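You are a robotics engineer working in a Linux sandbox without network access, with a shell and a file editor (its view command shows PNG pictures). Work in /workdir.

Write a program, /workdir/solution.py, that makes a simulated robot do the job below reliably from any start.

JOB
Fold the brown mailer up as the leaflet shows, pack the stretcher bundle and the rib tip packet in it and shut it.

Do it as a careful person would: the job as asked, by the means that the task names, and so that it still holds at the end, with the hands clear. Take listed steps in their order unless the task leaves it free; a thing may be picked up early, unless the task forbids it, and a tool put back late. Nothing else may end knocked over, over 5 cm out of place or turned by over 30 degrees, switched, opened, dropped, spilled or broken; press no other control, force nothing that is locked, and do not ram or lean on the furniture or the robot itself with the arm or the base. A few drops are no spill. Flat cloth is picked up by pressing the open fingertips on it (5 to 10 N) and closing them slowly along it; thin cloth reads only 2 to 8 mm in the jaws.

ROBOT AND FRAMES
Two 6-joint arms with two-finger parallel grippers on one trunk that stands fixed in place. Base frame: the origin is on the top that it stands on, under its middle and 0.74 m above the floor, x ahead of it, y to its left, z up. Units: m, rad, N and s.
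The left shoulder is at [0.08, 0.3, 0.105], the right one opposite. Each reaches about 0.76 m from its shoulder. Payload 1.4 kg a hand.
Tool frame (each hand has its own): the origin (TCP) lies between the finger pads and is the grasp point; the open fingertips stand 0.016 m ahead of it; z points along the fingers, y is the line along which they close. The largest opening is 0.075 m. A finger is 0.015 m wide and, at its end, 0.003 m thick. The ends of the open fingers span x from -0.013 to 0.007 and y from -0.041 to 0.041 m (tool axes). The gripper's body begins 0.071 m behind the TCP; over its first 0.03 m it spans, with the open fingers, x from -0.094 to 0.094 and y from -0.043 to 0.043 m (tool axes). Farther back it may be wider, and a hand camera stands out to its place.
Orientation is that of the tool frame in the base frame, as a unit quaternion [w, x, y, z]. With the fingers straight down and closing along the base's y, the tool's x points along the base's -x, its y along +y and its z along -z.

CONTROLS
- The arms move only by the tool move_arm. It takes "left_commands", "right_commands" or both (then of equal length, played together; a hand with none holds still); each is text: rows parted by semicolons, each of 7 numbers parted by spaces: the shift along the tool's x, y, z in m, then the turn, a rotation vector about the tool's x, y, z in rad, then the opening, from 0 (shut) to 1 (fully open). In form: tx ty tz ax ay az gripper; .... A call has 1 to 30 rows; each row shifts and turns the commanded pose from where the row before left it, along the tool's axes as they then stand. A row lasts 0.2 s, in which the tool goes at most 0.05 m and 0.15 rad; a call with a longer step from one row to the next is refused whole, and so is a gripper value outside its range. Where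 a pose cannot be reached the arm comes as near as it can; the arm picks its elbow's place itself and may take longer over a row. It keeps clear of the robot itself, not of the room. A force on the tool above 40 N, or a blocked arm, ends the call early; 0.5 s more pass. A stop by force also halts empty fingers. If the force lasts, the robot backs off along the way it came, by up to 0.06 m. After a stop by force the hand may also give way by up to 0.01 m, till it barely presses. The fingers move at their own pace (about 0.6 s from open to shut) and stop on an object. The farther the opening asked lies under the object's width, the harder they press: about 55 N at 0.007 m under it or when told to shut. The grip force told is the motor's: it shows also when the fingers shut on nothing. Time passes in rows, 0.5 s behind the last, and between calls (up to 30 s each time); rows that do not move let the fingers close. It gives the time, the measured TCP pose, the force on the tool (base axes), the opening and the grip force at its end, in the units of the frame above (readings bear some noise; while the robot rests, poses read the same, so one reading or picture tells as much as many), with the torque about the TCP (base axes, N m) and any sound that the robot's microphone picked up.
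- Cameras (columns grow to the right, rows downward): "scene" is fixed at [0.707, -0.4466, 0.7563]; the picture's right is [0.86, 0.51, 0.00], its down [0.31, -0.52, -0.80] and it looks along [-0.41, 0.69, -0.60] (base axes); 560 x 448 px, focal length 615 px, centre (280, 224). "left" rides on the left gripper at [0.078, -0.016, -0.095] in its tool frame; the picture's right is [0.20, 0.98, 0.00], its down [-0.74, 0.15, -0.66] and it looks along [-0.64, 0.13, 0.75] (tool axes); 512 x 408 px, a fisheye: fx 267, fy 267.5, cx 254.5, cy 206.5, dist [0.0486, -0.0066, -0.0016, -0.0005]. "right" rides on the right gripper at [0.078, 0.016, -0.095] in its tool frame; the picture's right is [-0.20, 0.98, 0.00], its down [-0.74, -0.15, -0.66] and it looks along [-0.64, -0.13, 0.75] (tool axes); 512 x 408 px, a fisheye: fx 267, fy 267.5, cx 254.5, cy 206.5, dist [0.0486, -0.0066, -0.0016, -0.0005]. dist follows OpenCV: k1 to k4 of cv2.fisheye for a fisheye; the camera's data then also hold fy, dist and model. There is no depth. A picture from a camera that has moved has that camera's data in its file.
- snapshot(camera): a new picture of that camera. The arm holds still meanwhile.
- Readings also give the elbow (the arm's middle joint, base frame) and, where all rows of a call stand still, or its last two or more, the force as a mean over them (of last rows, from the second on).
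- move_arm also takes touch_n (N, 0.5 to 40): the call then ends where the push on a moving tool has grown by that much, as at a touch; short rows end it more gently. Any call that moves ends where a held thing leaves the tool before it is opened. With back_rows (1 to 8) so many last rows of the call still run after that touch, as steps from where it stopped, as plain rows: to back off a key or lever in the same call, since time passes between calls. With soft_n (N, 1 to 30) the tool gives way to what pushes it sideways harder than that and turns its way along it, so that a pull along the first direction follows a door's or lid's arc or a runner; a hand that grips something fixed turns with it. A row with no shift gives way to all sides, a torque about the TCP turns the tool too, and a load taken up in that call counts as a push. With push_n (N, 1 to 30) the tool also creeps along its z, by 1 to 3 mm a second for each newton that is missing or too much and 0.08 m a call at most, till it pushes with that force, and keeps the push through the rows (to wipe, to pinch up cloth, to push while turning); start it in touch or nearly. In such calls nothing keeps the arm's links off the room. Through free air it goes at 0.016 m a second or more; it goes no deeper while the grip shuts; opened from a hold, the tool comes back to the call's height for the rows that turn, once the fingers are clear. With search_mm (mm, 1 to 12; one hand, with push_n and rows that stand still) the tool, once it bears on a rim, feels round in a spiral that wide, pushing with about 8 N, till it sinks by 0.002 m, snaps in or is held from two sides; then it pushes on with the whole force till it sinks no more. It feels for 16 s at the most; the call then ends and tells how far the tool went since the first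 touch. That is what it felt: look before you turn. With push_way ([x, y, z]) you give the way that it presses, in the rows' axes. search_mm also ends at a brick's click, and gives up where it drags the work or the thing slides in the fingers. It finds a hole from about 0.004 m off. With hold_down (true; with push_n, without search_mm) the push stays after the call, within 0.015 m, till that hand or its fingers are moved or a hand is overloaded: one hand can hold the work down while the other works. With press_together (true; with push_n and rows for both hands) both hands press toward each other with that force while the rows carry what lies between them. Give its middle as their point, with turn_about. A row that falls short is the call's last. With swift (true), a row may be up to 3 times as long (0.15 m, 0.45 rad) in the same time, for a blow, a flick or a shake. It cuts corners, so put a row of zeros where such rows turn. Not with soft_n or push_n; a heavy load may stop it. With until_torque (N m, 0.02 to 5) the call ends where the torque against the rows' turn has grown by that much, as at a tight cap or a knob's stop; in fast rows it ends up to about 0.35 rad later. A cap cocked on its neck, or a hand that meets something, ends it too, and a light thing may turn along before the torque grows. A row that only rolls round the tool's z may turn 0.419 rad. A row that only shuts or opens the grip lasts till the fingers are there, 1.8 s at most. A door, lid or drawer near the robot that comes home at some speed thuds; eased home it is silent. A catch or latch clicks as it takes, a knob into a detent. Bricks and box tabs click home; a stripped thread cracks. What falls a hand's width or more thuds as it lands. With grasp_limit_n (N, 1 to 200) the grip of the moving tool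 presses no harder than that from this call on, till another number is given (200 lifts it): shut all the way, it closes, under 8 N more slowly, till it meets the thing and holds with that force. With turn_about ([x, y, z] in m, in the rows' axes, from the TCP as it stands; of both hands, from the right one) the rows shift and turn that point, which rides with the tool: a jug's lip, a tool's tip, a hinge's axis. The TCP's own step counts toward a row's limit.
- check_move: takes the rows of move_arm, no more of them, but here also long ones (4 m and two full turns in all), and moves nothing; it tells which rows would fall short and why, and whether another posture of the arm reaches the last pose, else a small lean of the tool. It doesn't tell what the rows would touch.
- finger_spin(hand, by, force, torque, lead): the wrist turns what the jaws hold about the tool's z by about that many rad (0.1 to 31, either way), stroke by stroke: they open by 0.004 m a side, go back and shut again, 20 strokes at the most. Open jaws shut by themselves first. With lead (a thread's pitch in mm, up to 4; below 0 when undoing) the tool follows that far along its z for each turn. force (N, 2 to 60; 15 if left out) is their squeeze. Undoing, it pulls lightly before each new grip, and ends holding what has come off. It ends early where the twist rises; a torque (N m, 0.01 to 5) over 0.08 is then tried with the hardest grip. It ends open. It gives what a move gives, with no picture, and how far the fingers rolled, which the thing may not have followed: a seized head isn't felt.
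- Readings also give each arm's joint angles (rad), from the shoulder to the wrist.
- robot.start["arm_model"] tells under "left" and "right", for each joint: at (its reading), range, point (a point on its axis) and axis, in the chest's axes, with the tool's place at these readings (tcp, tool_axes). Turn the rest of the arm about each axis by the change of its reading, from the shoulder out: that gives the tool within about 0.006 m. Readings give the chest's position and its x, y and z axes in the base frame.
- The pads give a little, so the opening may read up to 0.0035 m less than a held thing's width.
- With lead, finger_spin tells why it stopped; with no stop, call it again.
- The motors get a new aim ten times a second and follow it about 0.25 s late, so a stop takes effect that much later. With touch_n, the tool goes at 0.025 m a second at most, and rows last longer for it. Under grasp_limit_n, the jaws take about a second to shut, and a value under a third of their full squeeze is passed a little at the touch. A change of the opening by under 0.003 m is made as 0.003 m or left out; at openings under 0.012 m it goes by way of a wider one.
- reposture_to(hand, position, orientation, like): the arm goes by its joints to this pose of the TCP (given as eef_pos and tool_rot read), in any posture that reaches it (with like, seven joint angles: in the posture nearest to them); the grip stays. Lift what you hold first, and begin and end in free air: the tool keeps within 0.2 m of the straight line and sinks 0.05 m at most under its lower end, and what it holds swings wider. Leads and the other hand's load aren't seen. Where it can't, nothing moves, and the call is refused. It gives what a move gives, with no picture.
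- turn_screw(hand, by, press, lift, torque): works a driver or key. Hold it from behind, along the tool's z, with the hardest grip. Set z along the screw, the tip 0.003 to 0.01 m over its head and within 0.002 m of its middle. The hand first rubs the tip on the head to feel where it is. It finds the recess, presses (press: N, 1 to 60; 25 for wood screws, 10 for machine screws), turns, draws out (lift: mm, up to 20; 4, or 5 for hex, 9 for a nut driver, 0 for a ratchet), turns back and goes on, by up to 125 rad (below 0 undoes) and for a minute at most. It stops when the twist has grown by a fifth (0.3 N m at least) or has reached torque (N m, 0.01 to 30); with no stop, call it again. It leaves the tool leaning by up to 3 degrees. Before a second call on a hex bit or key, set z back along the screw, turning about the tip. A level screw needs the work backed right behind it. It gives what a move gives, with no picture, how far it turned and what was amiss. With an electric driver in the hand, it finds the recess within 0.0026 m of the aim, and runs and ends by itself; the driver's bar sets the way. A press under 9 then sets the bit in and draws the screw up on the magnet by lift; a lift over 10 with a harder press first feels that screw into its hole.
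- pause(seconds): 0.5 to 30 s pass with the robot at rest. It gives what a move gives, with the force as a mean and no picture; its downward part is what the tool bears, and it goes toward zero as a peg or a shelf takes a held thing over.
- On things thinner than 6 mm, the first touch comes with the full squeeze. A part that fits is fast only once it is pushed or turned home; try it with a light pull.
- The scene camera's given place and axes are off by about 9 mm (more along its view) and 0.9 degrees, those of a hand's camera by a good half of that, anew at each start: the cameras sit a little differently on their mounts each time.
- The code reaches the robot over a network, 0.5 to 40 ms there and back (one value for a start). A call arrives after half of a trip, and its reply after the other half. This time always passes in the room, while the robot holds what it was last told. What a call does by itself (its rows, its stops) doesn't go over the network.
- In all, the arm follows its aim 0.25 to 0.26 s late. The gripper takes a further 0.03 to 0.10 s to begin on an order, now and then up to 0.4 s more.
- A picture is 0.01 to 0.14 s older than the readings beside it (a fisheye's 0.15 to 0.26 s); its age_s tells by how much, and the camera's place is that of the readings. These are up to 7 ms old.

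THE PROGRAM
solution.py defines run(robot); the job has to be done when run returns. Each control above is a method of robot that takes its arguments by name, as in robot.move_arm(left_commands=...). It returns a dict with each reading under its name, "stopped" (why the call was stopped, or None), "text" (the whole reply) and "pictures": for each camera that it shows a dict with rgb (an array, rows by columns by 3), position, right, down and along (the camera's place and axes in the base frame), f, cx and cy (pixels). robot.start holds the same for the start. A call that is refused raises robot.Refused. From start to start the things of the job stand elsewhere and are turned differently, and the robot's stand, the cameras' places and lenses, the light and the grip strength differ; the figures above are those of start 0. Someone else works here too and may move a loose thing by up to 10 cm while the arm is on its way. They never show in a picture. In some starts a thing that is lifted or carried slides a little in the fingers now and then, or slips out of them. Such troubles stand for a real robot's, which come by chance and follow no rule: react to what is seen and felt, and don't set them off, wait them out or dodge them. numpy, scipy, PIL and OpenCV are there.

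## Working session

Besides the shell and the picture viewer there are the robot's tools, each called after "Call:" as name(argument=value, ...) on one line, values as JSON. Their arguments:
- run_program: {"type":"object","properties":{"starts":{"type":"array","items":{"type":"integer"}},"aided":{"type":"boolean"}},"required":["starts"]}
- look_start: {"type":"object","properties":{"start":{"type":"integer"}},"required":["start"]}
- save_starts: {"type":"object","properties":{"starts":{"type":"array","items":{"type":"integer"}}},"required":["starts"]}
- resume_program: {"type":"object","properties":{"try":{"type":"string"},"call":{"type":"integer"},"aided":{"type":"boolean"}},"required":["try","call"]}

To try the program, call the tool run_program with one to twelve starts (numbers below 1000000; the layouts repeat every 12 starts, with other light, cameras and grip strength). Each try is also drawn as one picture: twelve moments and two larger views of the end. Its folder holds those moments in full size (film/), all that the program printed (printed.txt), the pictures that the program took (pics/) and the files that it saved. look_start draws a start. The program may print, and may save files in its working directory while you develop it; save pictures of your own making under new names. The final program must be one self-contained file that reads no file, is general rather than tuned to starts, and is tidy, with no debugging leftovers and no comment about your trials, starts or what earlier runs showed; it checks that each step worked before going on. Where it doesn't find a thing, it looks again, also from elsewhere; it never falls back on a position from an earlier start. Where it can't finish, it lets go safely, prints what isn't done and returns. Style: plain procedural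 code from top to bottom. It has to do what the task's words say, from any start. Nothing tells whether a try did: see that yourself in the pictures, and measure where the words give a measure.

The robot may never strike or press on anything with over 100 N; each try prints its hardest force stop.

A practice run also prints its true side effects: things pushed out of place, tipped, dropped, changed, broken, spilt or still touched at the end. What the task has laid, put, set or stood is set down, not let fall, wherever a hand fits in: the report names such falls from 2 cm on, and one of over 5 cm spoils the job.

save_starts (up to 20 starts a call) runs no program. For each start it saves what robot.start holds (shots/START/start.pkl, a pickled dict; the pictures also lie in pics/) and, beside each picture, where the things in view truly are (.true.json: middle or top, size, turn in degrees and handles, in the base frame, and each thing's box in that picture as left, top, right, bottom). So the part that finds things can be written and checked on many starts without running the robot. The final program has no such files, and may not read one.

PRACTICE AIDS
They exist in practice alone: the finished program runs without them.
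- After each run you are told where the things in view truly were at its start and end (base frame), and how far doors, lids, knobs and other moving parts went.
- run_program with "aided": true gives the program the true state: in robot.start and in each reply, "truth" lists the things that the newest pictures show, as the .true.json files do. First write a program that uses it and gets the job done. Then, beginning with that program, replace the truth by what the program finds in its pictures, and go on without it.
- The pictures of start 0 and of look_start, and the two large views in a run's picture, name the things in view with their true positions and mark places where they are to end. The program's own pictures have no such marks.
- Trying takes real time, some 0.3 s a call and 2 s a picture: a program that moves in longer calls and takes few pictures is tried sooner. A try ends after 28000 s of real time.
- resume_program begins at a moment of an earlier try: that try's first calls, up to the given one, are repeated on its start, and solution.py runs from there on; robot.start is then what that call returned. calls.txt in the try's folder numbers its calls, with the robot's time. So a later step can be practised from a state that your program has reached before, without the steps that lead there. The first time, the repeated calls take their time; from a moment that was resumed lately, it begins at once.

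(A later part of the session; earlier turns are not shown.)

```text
truly, at the start (base frame, m): brown mailer middle [0.213, 0.127, 0.002], turned 96.0 degrees; stretcher bundle middle [0.155, 0.599, 0.018], turned 43.0 degrees; brown mailer inside top [0.209, 0.126, 0.003], turned 96.0 degrees; rib tip packet middle [0.048, 0.504, 0.019], turned -46.0 degrees; brown mailer right front ear middle [0.284, 0.257, 0.002], turned to -0.0 degrees (shut 90.0, open 0.0); brown mailer front wall middle [0.298, 0.136, 0.002], turned to 0.0 degrees (shut 90.0, open 0.0); brown mailer right outer wall middle [0.199, 0.258, 0.002], turned to -0.0 degrees (shut 90.0, open 0.0); brown mailer right wall top middle [0.195, 0.293, 0.002], turned to 0.0 degrees (shut 90.0, open 0.0); brown mailer right inner wall middle [0.191, 0.327, 0.002], turned to 0.0 degrees (shut 90.0, open 0.0); brown mailer left inner wall middle [0.235, -0.074, 0.002], turned to 0.0 degrees (shut 90.0, open 0.0); brown mailer right back ear middle [0.116, 0.238, 0.002], turned to 0.0 degrees (shut 90.0, open 0.0); brown mailer left front ear middle [0.31, 0.015, 0.002], turned to -0.0 degrees (shut 90.0, open 0.0); brown mailer left wall top middle [0.232, -0.04, 0.002], turned to 0.0 degrees (shut 90.0, open 0.0); brown mailer back wall middle [0.128, 0.117, 0.002], turned to -0.0 degrees (shut 90.0, open 0.0); brown mailer left outer wall middle [0.228, -0.005, 0.002], turned to -0.0 degrees (shut 90.0, open 0.0); brown mailer right lid wing middle [0.032, 0.22, 0.002], turned to 0.0 degrees (shut 90.0, open 0.0)
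truly, at the end (base frame, m): brown mailer middle [0.282, 0.037, 0.002], turned 90.0 degrees; stretcher bundle middle [0.303, 0.027, 0.012], turned -95.0 degrees; rib tip packet middle [0.258, 0.055, 0.013], turned 87.0 degrees; goods board middle [0.129, 0.577, 0.005], turned -48.0 degrees; white tray middle [-0.195, 0.615, 0.015], turned 90.0 degrees; brown mailer right lid wing middle [0.28, 0.147, 0.08], turned to -28.6 degrees (shut 90.0, open 0.0)
truly, parts that move: brown mailer right front ear turns from 90 (shut) to 0 (open) degrees: -0 at the start, -27.8 to 172 on the way, 89.5 at the end; brown mailer front wall turns from 90 (shut) to 0 (open) degrees: 0 at the start, -3.2 to 148 on the way, 89.1 at the end; brown mailer right outer wall turns from 90 (shut) to 0 (open) degrees: -0 at the start, -0.8 to 90.4 on the way, 89.6 at the end; brown mailer right wall top turns from 90 (shut) to 0 (open) degrees: 0 at the start, 0 to 99.4 on the way, 88.4 at the end; brown mailer right inner wall turns from 90 (shut) to 0 (open) degrees: 0 at the start, 0 to 111.2 on the way, 90.9 at the end; brown mailer left inner wall turns from 90 (shut) to 0 (open) degrees: 0 at the start, 0 to 107.3 on the way, 95.8 at the end; brown mailer right back ear turns from 90 (shut) to 0 (open) degrees: 0 at the start, -2.6 to 172 on the way, 89.5 at the end; brown mailer left front ear turns from 90 (shut) to 0 (open) degrees: -0 at the start, -27.8 to 172 on the way, 89.5 at the end
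all done 399 ['309 the tuck flap: the fold of the tuck has not held.']

start 55: the program ran to its end; ended at 692 s after 306 calls; force stops 1, the hardest at 40 N; side effects: none; picture: runs/081_start55/film.png
truly, at the start (base frame, m): brown mailer middle [0.179, 0.129, 0.002], turned 113.0 degrees; stretcher bundle middle [0.109, 0.504, 0.018], turned -178.0 degrees; brown mailer inside top [0.176, 0.128, 0.003], turned 113.0 degrees; rib tip packet middle [0.252, 0.505, 0.019], turned 93.0 degrees; brown mailer right front ear middle [0.21, 0.274, 0.002], turned to -0.0 degrees (shut 90.0, open 0.0); brown mailer front wall middle [0.258, 0.162, 0.002], turned to 0.0 degrees (shut 90.0, open 0.0); brown mailer left front ear middle [0.304, 0.05, 0.002], turned to -0.0 degrees (shut 90.0, open 0.0); brown mailer right outer wall middle [0.128, 0.251, 0.002], turned to -0.0 degrees (shut 90.0, open 0.0); brown mailer left inner wall middle [0.258, -0.056, 0.002], turned to 0.0 degrees (shut 90.0, open 0.0); brown mailer right wall top middle [0.114, 0.283, 0.002], turned to 0.0 degrees (shut 90.0, open 0.0); brown mailer right inner wall middle [0.101, 0.315, 0.002], turned to 0.0 degrees (shut 90.0, open 0.0); brown mailer left wall top middle [0.244, -0.025, 0.002], turned to 0.0 degrees (shut 90.0, open 0.0); goods board middle [0.154, 0.504, 0.005], turned 90.0 degrees; brown mailer left outer wall middle [0.231, 0.007, 0.002], turned to -0.0 degrees (shut 90.0, open 0.0); brown mailer right back ear middle [0.055, 0.208, 0.002], turned to 0.0 degrees (shut 90.0, open 0.0); brown mailer back wall middle [0.1, 0.096, 0.002], turned to -0.0 degrees (shut 90.0, open 0.0)
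truly, at the end (base frame, m): brown mailer middle [0.262, -0.049, 0.002], turned 81.0 degrees; stretcher bundle middle [0.109, 0.504, 0.018], turned -178.0 degrees; brown mailer inside top [0.258, -0.049, 0.003], turned 81.0 degrees; rib tip packet middle [0.252, 0.505, 0.019], turned 93.0 degrees; brown mailer right wall top middle [0.277, 0.047, 0.065], turned to 90.2 degrees (shut 90.0, open 0.0); brown mailer right lid wing middle [0.225, 0.071, 0.117], turned to 0.9 degrees (shut 90.0, open 0.0); brown mailer right outer wall middle [0.278, 0.051, 0.033], turned to 89.6 degrees (shut 90.0, open 0.0); brown mailer lid middle [0.207, -0.04, 0.117], turned to -0.6 degrees (shut 90.0, open 0.0); brown mailer back wall middle [0.208, -0.041, 0.033], turned to 89.2 degrees (shut 90.0, open 0.0); brown mailer front wall middle [0.316, -0.058, 0.033], turned to 89.3 degrees (shut 90.0, open 0.0); brown mailer tuck flap middle [0.204, -0.04, 0.197], turned to -1.3 degrees (shut 90.0, open 0.0); brown mailer left wall top middle [0.247, -0.146, 0.065], turned to 84.6 degrees (shut 90.0, open 0.0); brown mailer left inner wall middle [0.247, -0.142, 0.034], turned to 94.7 degrees (shut 90.0, open 0.0); brown mailer left back ear middle [0.217, -0.141, 0.032], turned to 89.5 degrees (shut 90.0, open 0.0); brown mailer left outer wall middle [0.246, -0.149, 0.033], turned to 89.6 degrees (shut 90.0, open 0.0); brown mailer left front ear middle [0.277, -0.15, 0.032], turned to 89.5 degrees (shut 90.0, open 0.0)
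truly, parts that move: brown mailer right front ear turns from 90 (shut) to 0 (open) degrees: -0 at the start, -25.2 to 172 on the way, 89.5 at the end; brown mailer front wall turns from 90 (shut) to 0 (open) degrees: 0 at the start, -2.9 to 147 on the way, 89.3 at the end; brown mailer left front ear turns from 90 (shut) to 0 (open) degrees: -0 at the start, -25.2 to 172 on the way, 89.5 at the end; brown mailer right outer wall turns from 90 (shut) to 0 (open) degrees: -0 at the start, -0.9 to 90.4 on the way, 89.6 at the end; brown mailer left inner wall turns from 90 (shut) to 0 (open) degrees: 0 at the start, 0 to 109.6 on the way, 94.7 at the end; brown mailer right wall top turns from 90 (shut) to 0 (open) degrees: 0 at the start, 0 to 99.3 on the way, 90.2 at the end; brown mailer right inner wall turns from 90 (shut) to 0 (open) degrees: 0 at the start, 0 to 104.8 on the way, 89.7 at the end; brown mailer left wall top turns from 90 (shut) to 0 (open) degrees: 0 at the start, -0.2 to 99.2 on the way, 84.6 at the end
FAILED in the left side wall: RuntimeError('enough') 306 ['236 the left side wall: a move ended early: stopped in row 3 (left hand): the force on the tool passed its limit at 40 N (the readings are from after the stop); the commanded pose is now the measured one.', '271 the left side wall: the side wall did not click home.', '306 the left side wall: the side wall did not click home.']

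start 128: the program ran to its end; ended at 711 s after 311 calls; force stops 0; side effects: none; picture: runs/081_start128/film.png
truly, at the start (base frame, m): brown mailer middle [0.236, 0.198, 0.002], turned 77.0 degrees; stretcher bundle middle [0.196, 0.577, 0.018], turned 160.0 degrees; brown mailer inside top [0.232, 0.199, 0.003], turned 77.0 degrees; rib tip packet middle [0.329, 0.523, 0.019], turned 71.0 degrees; goods board middle [0.238, 0.56, 0.005], turned 68.0 degrees; white tray middle [-0.145, 0.665, 0.015], turned 90.0 degrees; brown mailer right lid wing middle [0.097, 0.347, 0.002], turned to 0.0 degrees (shut 90.0, open 0.0); brown mailer right inner wall middle [0.283, 0.395, 0.002], turned to 0.0 degrees (shut 90.0, open 0.0); brown mailer right back ear middle [0.182, 0.336, 0.002], turned to 0.0 degrees (shut 90.0, open 0.0); brown mailer right wall top middle [0.275, 0.361, 0.002], turned to 0.0 degrees (shut 90.0, open 0.0); brown mailer right outer wall middle [0.267, 0.327, 0.002], turned to -0.0 degrees (shut 90.0, open 0.0); brown mailer left inner wall middle [0.19, 0.002, 0.002], turned to 0.0 degrees (shut 90.0, open 0.0); buffer spring middle [0.1, 1.025, 0.022], turned 90.0 degrees; red rosette middle [0.165, 1.025, 0.021], turned 90.0 degrees; brown mailer left front ear middle [0.29, 0.061, 0.002], turned to -0.0 degrees (shut 90.0, open 0.0); brown mailer left wall top middle [0.197, 0.036, 0.002], turned to 0.0 degrees (shut 90.0, open 0.0)
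truly, at the end (base frame, m): brown mailer middle [0.265, -0.006, 0.002], turned 76.0 degrees; stretcher bundle middle [0.284, -0.01, 0.012], turned -104.0 degrees; brown mailer inside top [0.261, -0.005, 0.003], turned 76.0 degrees; rib tip packet middle [0.245, 0.02, 0.013], turned -107.0 degrees; brown mailer right lid wing middle [0.214, 0.122, 0.111], turned to -1.0 degrees (shut 90.0, open 0.0); brown mailer right wall top middle [0.288, 0.089, 0.065], turned to 81.8 degrees (shut 90.0, open 0.0); brown mailer lid middle [0.188, 0.012, 0.111], turned to -26.8 degrees (shut 90.0, open 0.0); brown mailer right inner wall middle [0.287, 0.085, 0.035], turned to 97.5 degrees (shut 90.0, open 0.0); brown mailer right outer wall middle [0.289, 0.092, 0.033], turned to 89.6 degrees (shut 90.0, open 0.0); brown mailer back wall middle [0.212, 0.007, 0.033], turned to 89.3 degrees (shut 90.0, open 0.0); brown mailer tuck flap middle [0.15, 0.022, 0.181], turned to -5.1 degrees (shut 90.0, open 0.0); brown mailer front wall middle [0.318, -0.019, 0.033], turned to 89.3 degrees (shut 90.0, open 0.0); brown mailer left lid wing middle [0.169, -0.097, 0.115], turned to 19.7 degrees (shut 90.0, open 0.0); brown mailer left wall top middle [0.242, -0.101, 0.065], turned to 82.5 degrees (shut 90.0, open 0.0); brown mailer left back ear middle [0.213, -0.094, 0.032], turned to 89.5 degrees (shut 90.0, open 0.0); brown mailer left inner wall middle [0.243, -0.097, 0.034], turned to 96.8 degrees (shut 90.0, open 0.0)
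truly, parts that move: brown mailer right lid wing turns from 90 (shut) to 0 (open) degrees: 0 at the start, -3.9 to 1.3 on the way, -1 at the end; brown mailer right inner wall turns from 90 (shut) to 0 (open) degrees: 0 at the start, 0 to 102.8 on the way, 97.5 at the end; brown mailer right back ear turns from 90 (shut) to 0 (open) degrees: 0 at the start, -1.7 to 172 on the way, 89.5 at the end; brown mailer right wall top turns from 90 (shut) to 0 (open) degrees: 0 at the start, 0 to 99.4 on the way, 81.8 at the end; brown mailer right outer wall turns from 90 (shut) to 0 (open) degrees: -0 at the start, -0.3 to 90.4 on the way, 89.6 at the end; brown mailer left inner wall turns from 90 (shut) to 0 (open) degrees: 0 at the start, 0 to 111.2 on the way, 96.8 at the end; brown mailer left front ear turns from 90 (shut) to 0 (open) degrees: -0 at the start, -27 to 172 on the way, 89.5 at the end; brown mailer left wall top turns from 90 (shut) to 0 (open) degrees: 0 at the start, -0.1 to 99.1 on the way, 82.5 at the end
FAILED in the tuck flap: RuntimeError('enough') 311 ['100 the back wall: a move ended early: stopped in row 2 (right hand): the arm was blocked; the commanded pose is now the measured one.', '301 the tuck flap: the left hand has no hold of the card.', '311 the tuck flap: the left hand has no hold of the card.']

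start 57: the program ran to its end; ended at 1342 s after 660 calls; force stops 0; side effects: none; picture: runs/081_start57/film.png
truly, at the start (base frame, m): brown mailer middle [0.242, 0.159, 0.002], turned 69.0 degrees; stretcher bundle middle [0.211, 0.468, 0.018], turned -124.0 degrees; brown mailer inside top [0.238, 0.16, 0.003], turned 69.0 degrees; rib tip packet middle [0.296, 0.584, 0.019], turned 147.0 degrees; brown mailer right front ear middle [0.364, 0.242, 0.002], turned to -0.0 degrees (shut 90.0, open 0.0); brown mailer right wall top middle [0.302, 0.315, 0.002], turned to 0.0 degrees (shut 90.0, open 0.0); brown mailer right inner wall middle [0.314, 0.347, 0.002], turned to 0.0 degrees (shut 90.0, open 0.0); brown mailer right outer wall middle [0.289, 0.282, 0.002], turned to -0.0 degrees (shut 90.0, open 0.0); brown mailer front wall middle [0.322, 0.128, 0.002], turned to 0.0 degrees (shut 90.0, open 0.0); brown mailer right back ear middle [0.207, 0.302, 0.002], turned to 0.0 degrees (shut 90.0, open 0.0); brown mailer back wall middle [0.162, 0.189, 0.002], turned to -0.0 degrees (shut 90.0, open 0.0); goods board middle [0.238, 0.505, 0.005], turned 144.0 degrees; brown mailer right lid wing middle [0.124, 0.324, 0.002], turned to 0.0 degrees (shut 90.0, open 0.0); brown mailer left front ear middle [0.278, 0.015, 0.002], turned to -0.0 degrees (shut 90.0, open 0.0); brown mailer lid middle [0.084, 0.219, 0.002], turned to -0.0 degrees (shut 90.0, open 0.0); brown mailer left outer wall middle [0.195, 0.035, 0.002], turned to -0.0 degrees (shut 90.0, open 0.0)
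truly, at the end (base frame, m): brown mailer middle [0.297, 0.017, 0.002], turned 84.0 degrees; stretcher bundle middle [0.328, 0.005, 0.012], turned 86.0 degrees; rib tip packet middle [0.278, 0.024, 0.013], turned 90.0 degrees; goods board middle [0.238, 0.505, 0.005], turned 144.0 degrees; brown mailer right wall top middle [0.307, 0.114, 0.065], turned to 85.8 degrees (shut 90.0, open 0.0); brown mailer right outer wall middle [0.307, 0.117, 0.033], turned to 89.6 degrees (shut 90.0, open 0.0); brown mailer right inner wall middle [0.307, 0.11, 0.034], turned to 93.5 degrees (shut 90.0, open 0.0); brown mailer right lid wing middle [0.305, 0.106, 0.039], turned to 89.1 degrees (shut 90.0, open 0.0); white tray middle [-0.145, 0.565, 0.015], turned 90.0 degrees; brown mailer left wall top middle [0.288, -0.08, 0.065], turned to 82.5 degrees (shut 90.0, open 0.0); brown mailer left outer wall middle [0.288, -0.084, 0.033], turned to 89.6 degrees (shut 90.0, open 0.0)
truly, parts that move: brown mailer right front ear turns from 90 (shut) to 0 (open) degrees: -0 at the start, -27.8 to 172 on the way, 89.5 at the end; brown mailer right wall top turns from 90 (shut) to 0 (open) degrees: 0 at the start, 0 to 99.5 on the way, 85.8 at the end; brown mailer right inner wall turns from 90 (shut) to 0 (open) degrees: 0 at the start, 0 to 105.8 on the way, 93.5 at the end; brown mailer right outer wall turns from 90 (shut) to 0 (open) degrees: -0 at the start, -0.8 to 90.4 on the way, 89.6 at the end; brown mailer front wall turns from 90 (shut) to 0 (open) degrees: 0 at the start, -3.3 to 148.4 on the way, 89.2 at the end; brown mailer right back ear turns from 90 (shut) to 0 (open) degrees: 0 at the start, -4.6 to 172 on the way, 89.5 at the end; brown mailer back wall turns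 from 90 (shut) to 0 (open) degrees: -0 at the start, -0.4 to 143.5 on the way, 91.2 at the end; brown mailer right lid wing turns from 90 (shut) to 0 (open) degrees: 0 at the start, 0 to 172 on the way, 89.1 at the end
all done 660 ['169 the front wall: the blank could not be brought to the edge of the table.', '285 the front wall: the blank could not be brought to the edge of the table.']

start 58: the program ran to its end; ended at 749 s after 324 calls; force stops 0; side effects: none; picture: runs/081_start58/film.png
truly, at the start (base frame, m): brown mailer middle [0.238, -0.134, 0.002], turned 110.0 degrees; stretcher bundle middle [0.125, 0.153, 0.018], turned -172.0 degrees; brown mailer inside top [0.234, -0.135, 0.003], turned 110.0 degrees; rib tip packet middle [0.267, 0.168, 0.019], turned 99.0 degrees; brown mailer left front ear middle [0.359, -0.219, 0.002], turned to -0.0 degrees (shut 90.0, open 0.0); brown mailer left inner wall middle [0.307, -0.323, 0.002], turned to 0.0 degrees (shut 90.0, open 0.0); brown mailer left wall top middle [0.295, -0.291, 0.002], turned to 0.0 degrees (shut 90.0, open 0.0); brown mailer left outer wall middle [0.283, -0.258, 0.002], turned to -0.0 degrees (shut 90.0, open 0.0); brown mailer left back ear middle [0.201, -0.276, 0.002], turned to 0.0 degrees (shut 90.0, open 0.0); brown mailer front wall middle [0.318, -0.104, 0.002], turned to 0.0 degrees (shut 90.0, open 0.0); goods board middle [0.17, 0.158, 0.005], turned 96.0 degrees; brown mailer back wall middle [0.157, -0.163, 0.002], turned to -0.0 degrees (shut 90.0, open 0.0); brown mailer left lid wing middle [0.117, -0.298, 0.002], turned to 0.0 degrees (shut 90.0, open 0.0); brown mailer right front ear middle [0.275, 0.009, 0.002], turned to -0.0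 degrees (shut 90.0, open 0.0); brown mailer lid middle [0.079, -0.192, 0.002], turned to -0.0 degrees (shut 90.0, open 0.0); brown mailer right outer wall middle [0.192, -0.009, 0.002], turned to -0.0 degrees (shut 90.0, open 0.0)
truly, at the end (base frame, m): brown mailer middle [0.272, -0.014, 0.002], turned 100.0 degrees; stretcher bundle middle [0.295, -0.009, 0.012], turned 101.0 degrees; brown mailer inside top [0.268, -0.015, 0.003], turned 100.0 degrees; rib tip packet middle [0.239, 0.005, 0.013], turned 100.0 degrees; brown mailer left lid wing middle [0.196, -0.141, 0.097], turned to 0.8 degrees (shut 90.0, open 0.0); brown mailer left wall top middle [0.289, -0.11, 0.065], turned to 83.7 degrees (shut 90.0, open 0.0); brown mailer lid middle [0.177, -0.03, 0.096], turned to -52.3 degrees (shut 90.0, open 0.0); brown mailer left back ear middle [0.259, -0.115, 0.032], turned to 89.5 degrees (shut 90.0, open 0.0); brown mailer left inner wall middle [0.288, -0.107, 0.034], turned to 95.6 degrees (shut 90.0, open 0.0); brown mailer left outer wall middle [0.289, -0.114, 0.033], turned to 89.6 degrees (shut 90.0, open 0.0); brown mailer back wall middle [0.219, -0.023, 0.033], turned to 89.5 degrees (shut 90.0, open 0.0); brown mailer tuck flap middle [0.113, -0.041, 0.143], turned to -5.8 degrees (shut 90.0, open 0.0); brown mailer left front ear middle [0.318, -0.105, 0.032], turned to 89.5 degrees (shut 90.0, open 0.0); brown mailer front wall middle [0.326, -0.005, 0.033], turned to 89.6 degrees (shut 90.0, open 0.0); red rosette middle [0.115, 0.575, 0.021], turned 90.0 degrees; brown mailer right wall top middle [0.256, 0.082, 0.065], turned to 82.6 degrees (shut 90.0, open 0.0)
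truly, parts that move: brown mailer left front ear turns from 90 (shut) to 0 (open) degrees: -0 at the start, -27.5 to 172 on the way, 89.5 at the end; brown mailer left inner wall turns from 90 (shut) to 0 (open) degrees: 0 at the start, 0 to 108.3 on the way, 95.6 at the end; brown mailer left wall top turns from 90 (shut) to 0 (open) degrees: 0 at the start, 0 to 99.5 on the way, 83.7 at the end; brown mailer left outer wall turns from 90 (shut) to 0 (open) degrees: -0 at the start, -0.4 to 90.4 on the way, 89.6 at the end; brown mailer left back ear turns from 90 (shut) to 0 (open) degrees: 0 at the start, -3.2 to 172 on the way, 89.5 at the end; brown mailer front wall turns from 90 (shut) to 0 (open) degrees: 0 at the start, -2.7 to 147.8 on the way, 89.6 at the end; brown mailer back wall turns from 90 (shut) to 0 (open) degrees: -0 at the start, -2 to 142.7 on the way, 89.5 at the end; brown mailer left lid wing turns from 90 (shut) to 0 (open) degrees: 0 at the start, -1.5 to 1.3 on the way, 0.8 at the end
FAILED in the tuck flap: RuntimeError('enough') 324 ['100 the back wall: the left hand has no hold of the card.', '283 the stretcher bundle: the mailer is not where it should be.', '324 the tuck flap: the right hand has no hold of the card.']

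start 131: the program ran to its end; ended at 642 s after 286 calls; force stops 1, the hardest at 40 N; side effects: none; picture: runs/081_start131/film.png
truly, at the start (base frame, m): brown mailer middle [0.242, 0.194, 0.002], turned 78.0 degrees; stretcher bundle middle [0.154, 0.603, 0.018], turned 115.0 degrees; brown mailer inside top [0.238, 0.195, 0.003], turned 78.0 degrees; rib tip packet middle [0.21, 0.471, 0.019], turned 26.0 degrees; goods board middle [0.172, 0.561, 0.005], turned 23.0 degrees; white tray middle [-0.195, 0.615, 0.015], turned 90.0 degrees; buffer spring middle [0.05, 0.975, 0.022], turned 90.0 degrees; short shaft middle [-0.015, 0.975, 0.097], turned 90.0 degrees; red rosette middle [0.115, 0.975, 0.021], turned 90.0 degrees; brown mailer right lid wing middle [0.1, 0.34, 0.002], turned to 0.0 degrees (shut 90.0, open 0.0); brown mailer right inner wall middle [0.285, 0.391, 0.002], turned to 0.0 degrees (shut 90.0, open 0.0); peg board middle [0.05, 1.005, 0.02], turned 90.0 degrees; brown mailer right back ear middle [0.186, 0.33, 0.002], turned to 0.0 degrees (shut 90.0, open 0.0); brown mailer left inner wall middle [0.199, -0.003, 0.002], turned to 0.0 degrees (shut 90.0, open 0.0); brown mailer right wall top middle [0.278, 0.357, 0.002], turned to 0.0 degrees (shut 90.0, open 0.0); square blue handle middle [0.115, 1.035, 0.037], turned 90.0 degrees
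truly, at the end (base frame, m): brown mailer middle [0.26, -0.046, 0.002], turned 80.0 degrees; stretcher bundle middle [0.154, 0.603, 0.018], turned 115.0 degrees; brown mailer inside top [0.256, -0.045, 0.003], turned 80.0 degrees; rib tip packet middle [0.21, 0.471, 0.019], turned 26.0 degrees; brown mailer right wall top middle [0.276, 0.051, 0.065], turned to 88.9 degrees (shut 90.0, open 0.0); brown mailer right lid wing middle [0.22, 0.075, 0.117], turned to -7.1 degrees (shut 90.0, open 0.0); brown mailer right inner wall middle [0.276, 0.047, 0.034], turned to 90.5 degrees (shut 90.0, open 0.0); brown mailer right outer wall middle [0.277, 0.054, 0.033], turned to 89.6 degrees (shut 90.0, open 0.0); brown mailer lid middle [0.204, -0.036, 0.117], turned to -0.8 degrees (shut 90.0, open 0.0); brown mailer back wall middle [0.206, -0.037, 0.033], turned to 89.2 degrees (shut 90.0, open 0.0); brown mailer front wall middle [0.314, -0.055, 0.033], turned to 89.3 degrees (shut 90.0, open 0.0); brown mailer tuck flap middle [0.202, -0.036, 0.197], turned to -1.0 degrees (shut 90.0, open 0.0); brown mailer left wall top middle [0.244, -0.142, 0.065], turned to 84.3 degrees (shut 90.0, open 0.0); brown mailer left inner wall middle [0.244, -0.138, 0.034], turned to 95.0 degrees (shut 90.0, open 0.0); brown mailer left back ear middle [0.213, -0.137, 0.032], turned to 89.5 degrees (shut 90.0, open 0.0); brown mailer left front ear middle [0.274, -0.147, 0.032], turned to 89.5 degrees (shut 90.0, open 0.0)
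truly, parts that move: brown mailer right lid wing turns from 90 (shut) to 0 (open) degrees: 0 at the start, -7.1 to 1.7 on the way, -7.1 at the end; brown mailer right inner wall turns from 90 (shut) to 0 (open) degrees: 0 at the start, 0 to 104 on the way, 90.5 at the end; brown mailer right back ear turns from 90 (shut) to 0 (open) degrees: 0 at the start, -2.5 to 172 on the way, 89.5 at the end; brown mailer left inner wall turns from 90 (shut) to 0 (open) degrees: 0 at the start, 0 to 109.5 on the way, 95 at the end; brown mailer right wall top turns from 90 (shut) to 0 (open) degrees: 0 at the start, 0 to 99.2 on the way, 88.9 at the end; brown mailer right outer wall turns from 90 (shut) to 0 (open) degrees: -0 at the start, -0.7 to 90.4 on the way, 89.6 at the end; brown mailer right front ear turns from 90 (shut) to 0 (open) degrees: -0 at the start, -27.8 to 172 on the way, 89.5 at the end; brown mailer back wall turns from 90 (shut) to 0 (open) degrees: -0 at the start, -0.1 to 143.6 on the way, 89.2 at the end
FAILED in the left side wall: RuntimeError('enough') 286 ['216 the left side wall: a move ended early: stopped in row 3 (left hand): the force on the tool passed its limit at 40 N (the readings are from after the stop); the commanded pose is now the measured one.', '251 the left side wall: the side wall did not click home.', '286 the left side wall: the side wall did not click home.']
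```

```bash
cd /workdir; ls; ls runs | tail -30; wc -l src/*.py dev/*.py
```

```text
__pycache__
dev
pics
runs
shots
solution.py
src
start0
073_start33
073_start34
073_start35
074_start27
075_start35
076_start48
076_start49
076_start50
076_start51
076_start52
076_start53
076_start54
076_start55
076_start56
076_start57
076_start58
076_start59
080_start59
081_start108
081_start111
081_start112
081_start113
081_start126
081_start128
081_start131
081_start49
081_start50
081_start55
081_start57
081_start58
   391 src/10_arm.py
   111 src/20_box.py
   322 src/30_see.py
   141 src/40_start.py
   271 src/50_walls.py
   232 src/60_sides.py
   180 src/70_goods.py
   140 src/80_lid.py
    58 src/85_steps.py
    16 src/90_run.py
     3 dev/L.py
    19 dev/N.py
    42 dev/aid.py
    29 dev/body.py
    96 dev/dbg.py
    65 dev/dry.py
    24 dev/e1.py
    17 dev/e10.py
    16 dev/e11.py
    23 dev/e2.py
    24 dev/e3.py
    17 dev/e4.py
    25 dev/e5.py
    25 dev/e6.py
    23 dev/e7.py
    20 dev/e8.py
    19 dev/e9.py
    67 dev/geo.py
    93 dev/geo2.py
    20 dev/hinge.py
   104 dev/lib0.py
    11 dev/mont.py
    16 dev/r2.py
    22 dev/r3.py
    16 dev/r4.py
    22 dev/r5.py
    31 dev/r6.py
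    15 dev/r7.py
    16 dev/r8.py
    24 dev/rect.py
     9 dev/release.py
    12 dev/replay.py
    35 dev/s1.py
    20 dev/s2.py
    40 dev/s3.py
    13 dev/s4.py
     4 dev/sub.py
     9 dev/t1.py
    18 dev/t2.py
    15 dev/t3.py
    31 dev/t4.py
    17 dev/t5.py
    14 dev/t6.py
    21 dev/t7.py
    11 dev/tab.py
     9 dev/tr.py
    10 dev/u1.py
    19 dev/u10.py
    11 dev/u11.py
     3 dev/u12.py
    23 dev/u13.py
     9 dev/u14.py
    11 dev/u15.py
    10 dev/u16.py
     9 dev/u2.py
     8 dev/u3.py
    14 dev/u4.py
    15 dev/u5.py
    15 dev/u6.py
    12 dev/u7.py
     7 dev/u8.py
    22 dev/u9.py
     7 dev/v1.py
    14 dev/v10.py
    10 dev/v2.py
     8 dev/v3.py
    18 dev/v4.py
     9 dev/v5.py
     7 dev/v6.py
     8 dev/v7.py
    13 dev/v8.py
    19 dev/v9.py
   117 dev/vis0.py
    54 dev/vis1.py
    26 dev/w1.py
    27 dev/w10.py
     4 dev/w11.py
    13 dev/w12.py
     7 dev/w2.py
    22 dev/w3.py
    18 dev/w4.py
    53 dev/w5.py
     8 dev/w6.py
    14 dev/w7.py
    19 dev/w8.py
    31 dev/w9.py
     4 dev/x0.py
     4 dev/x1.py
    26 dev/x2.py
    25 dev/y1.py
    20 dev/y2.py
    16 dev/y3.py
    10 dev/z1.py
    30 dev/z2.py
    15 dev/z3.py
    21 dev/z4.py
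  3979 total
```

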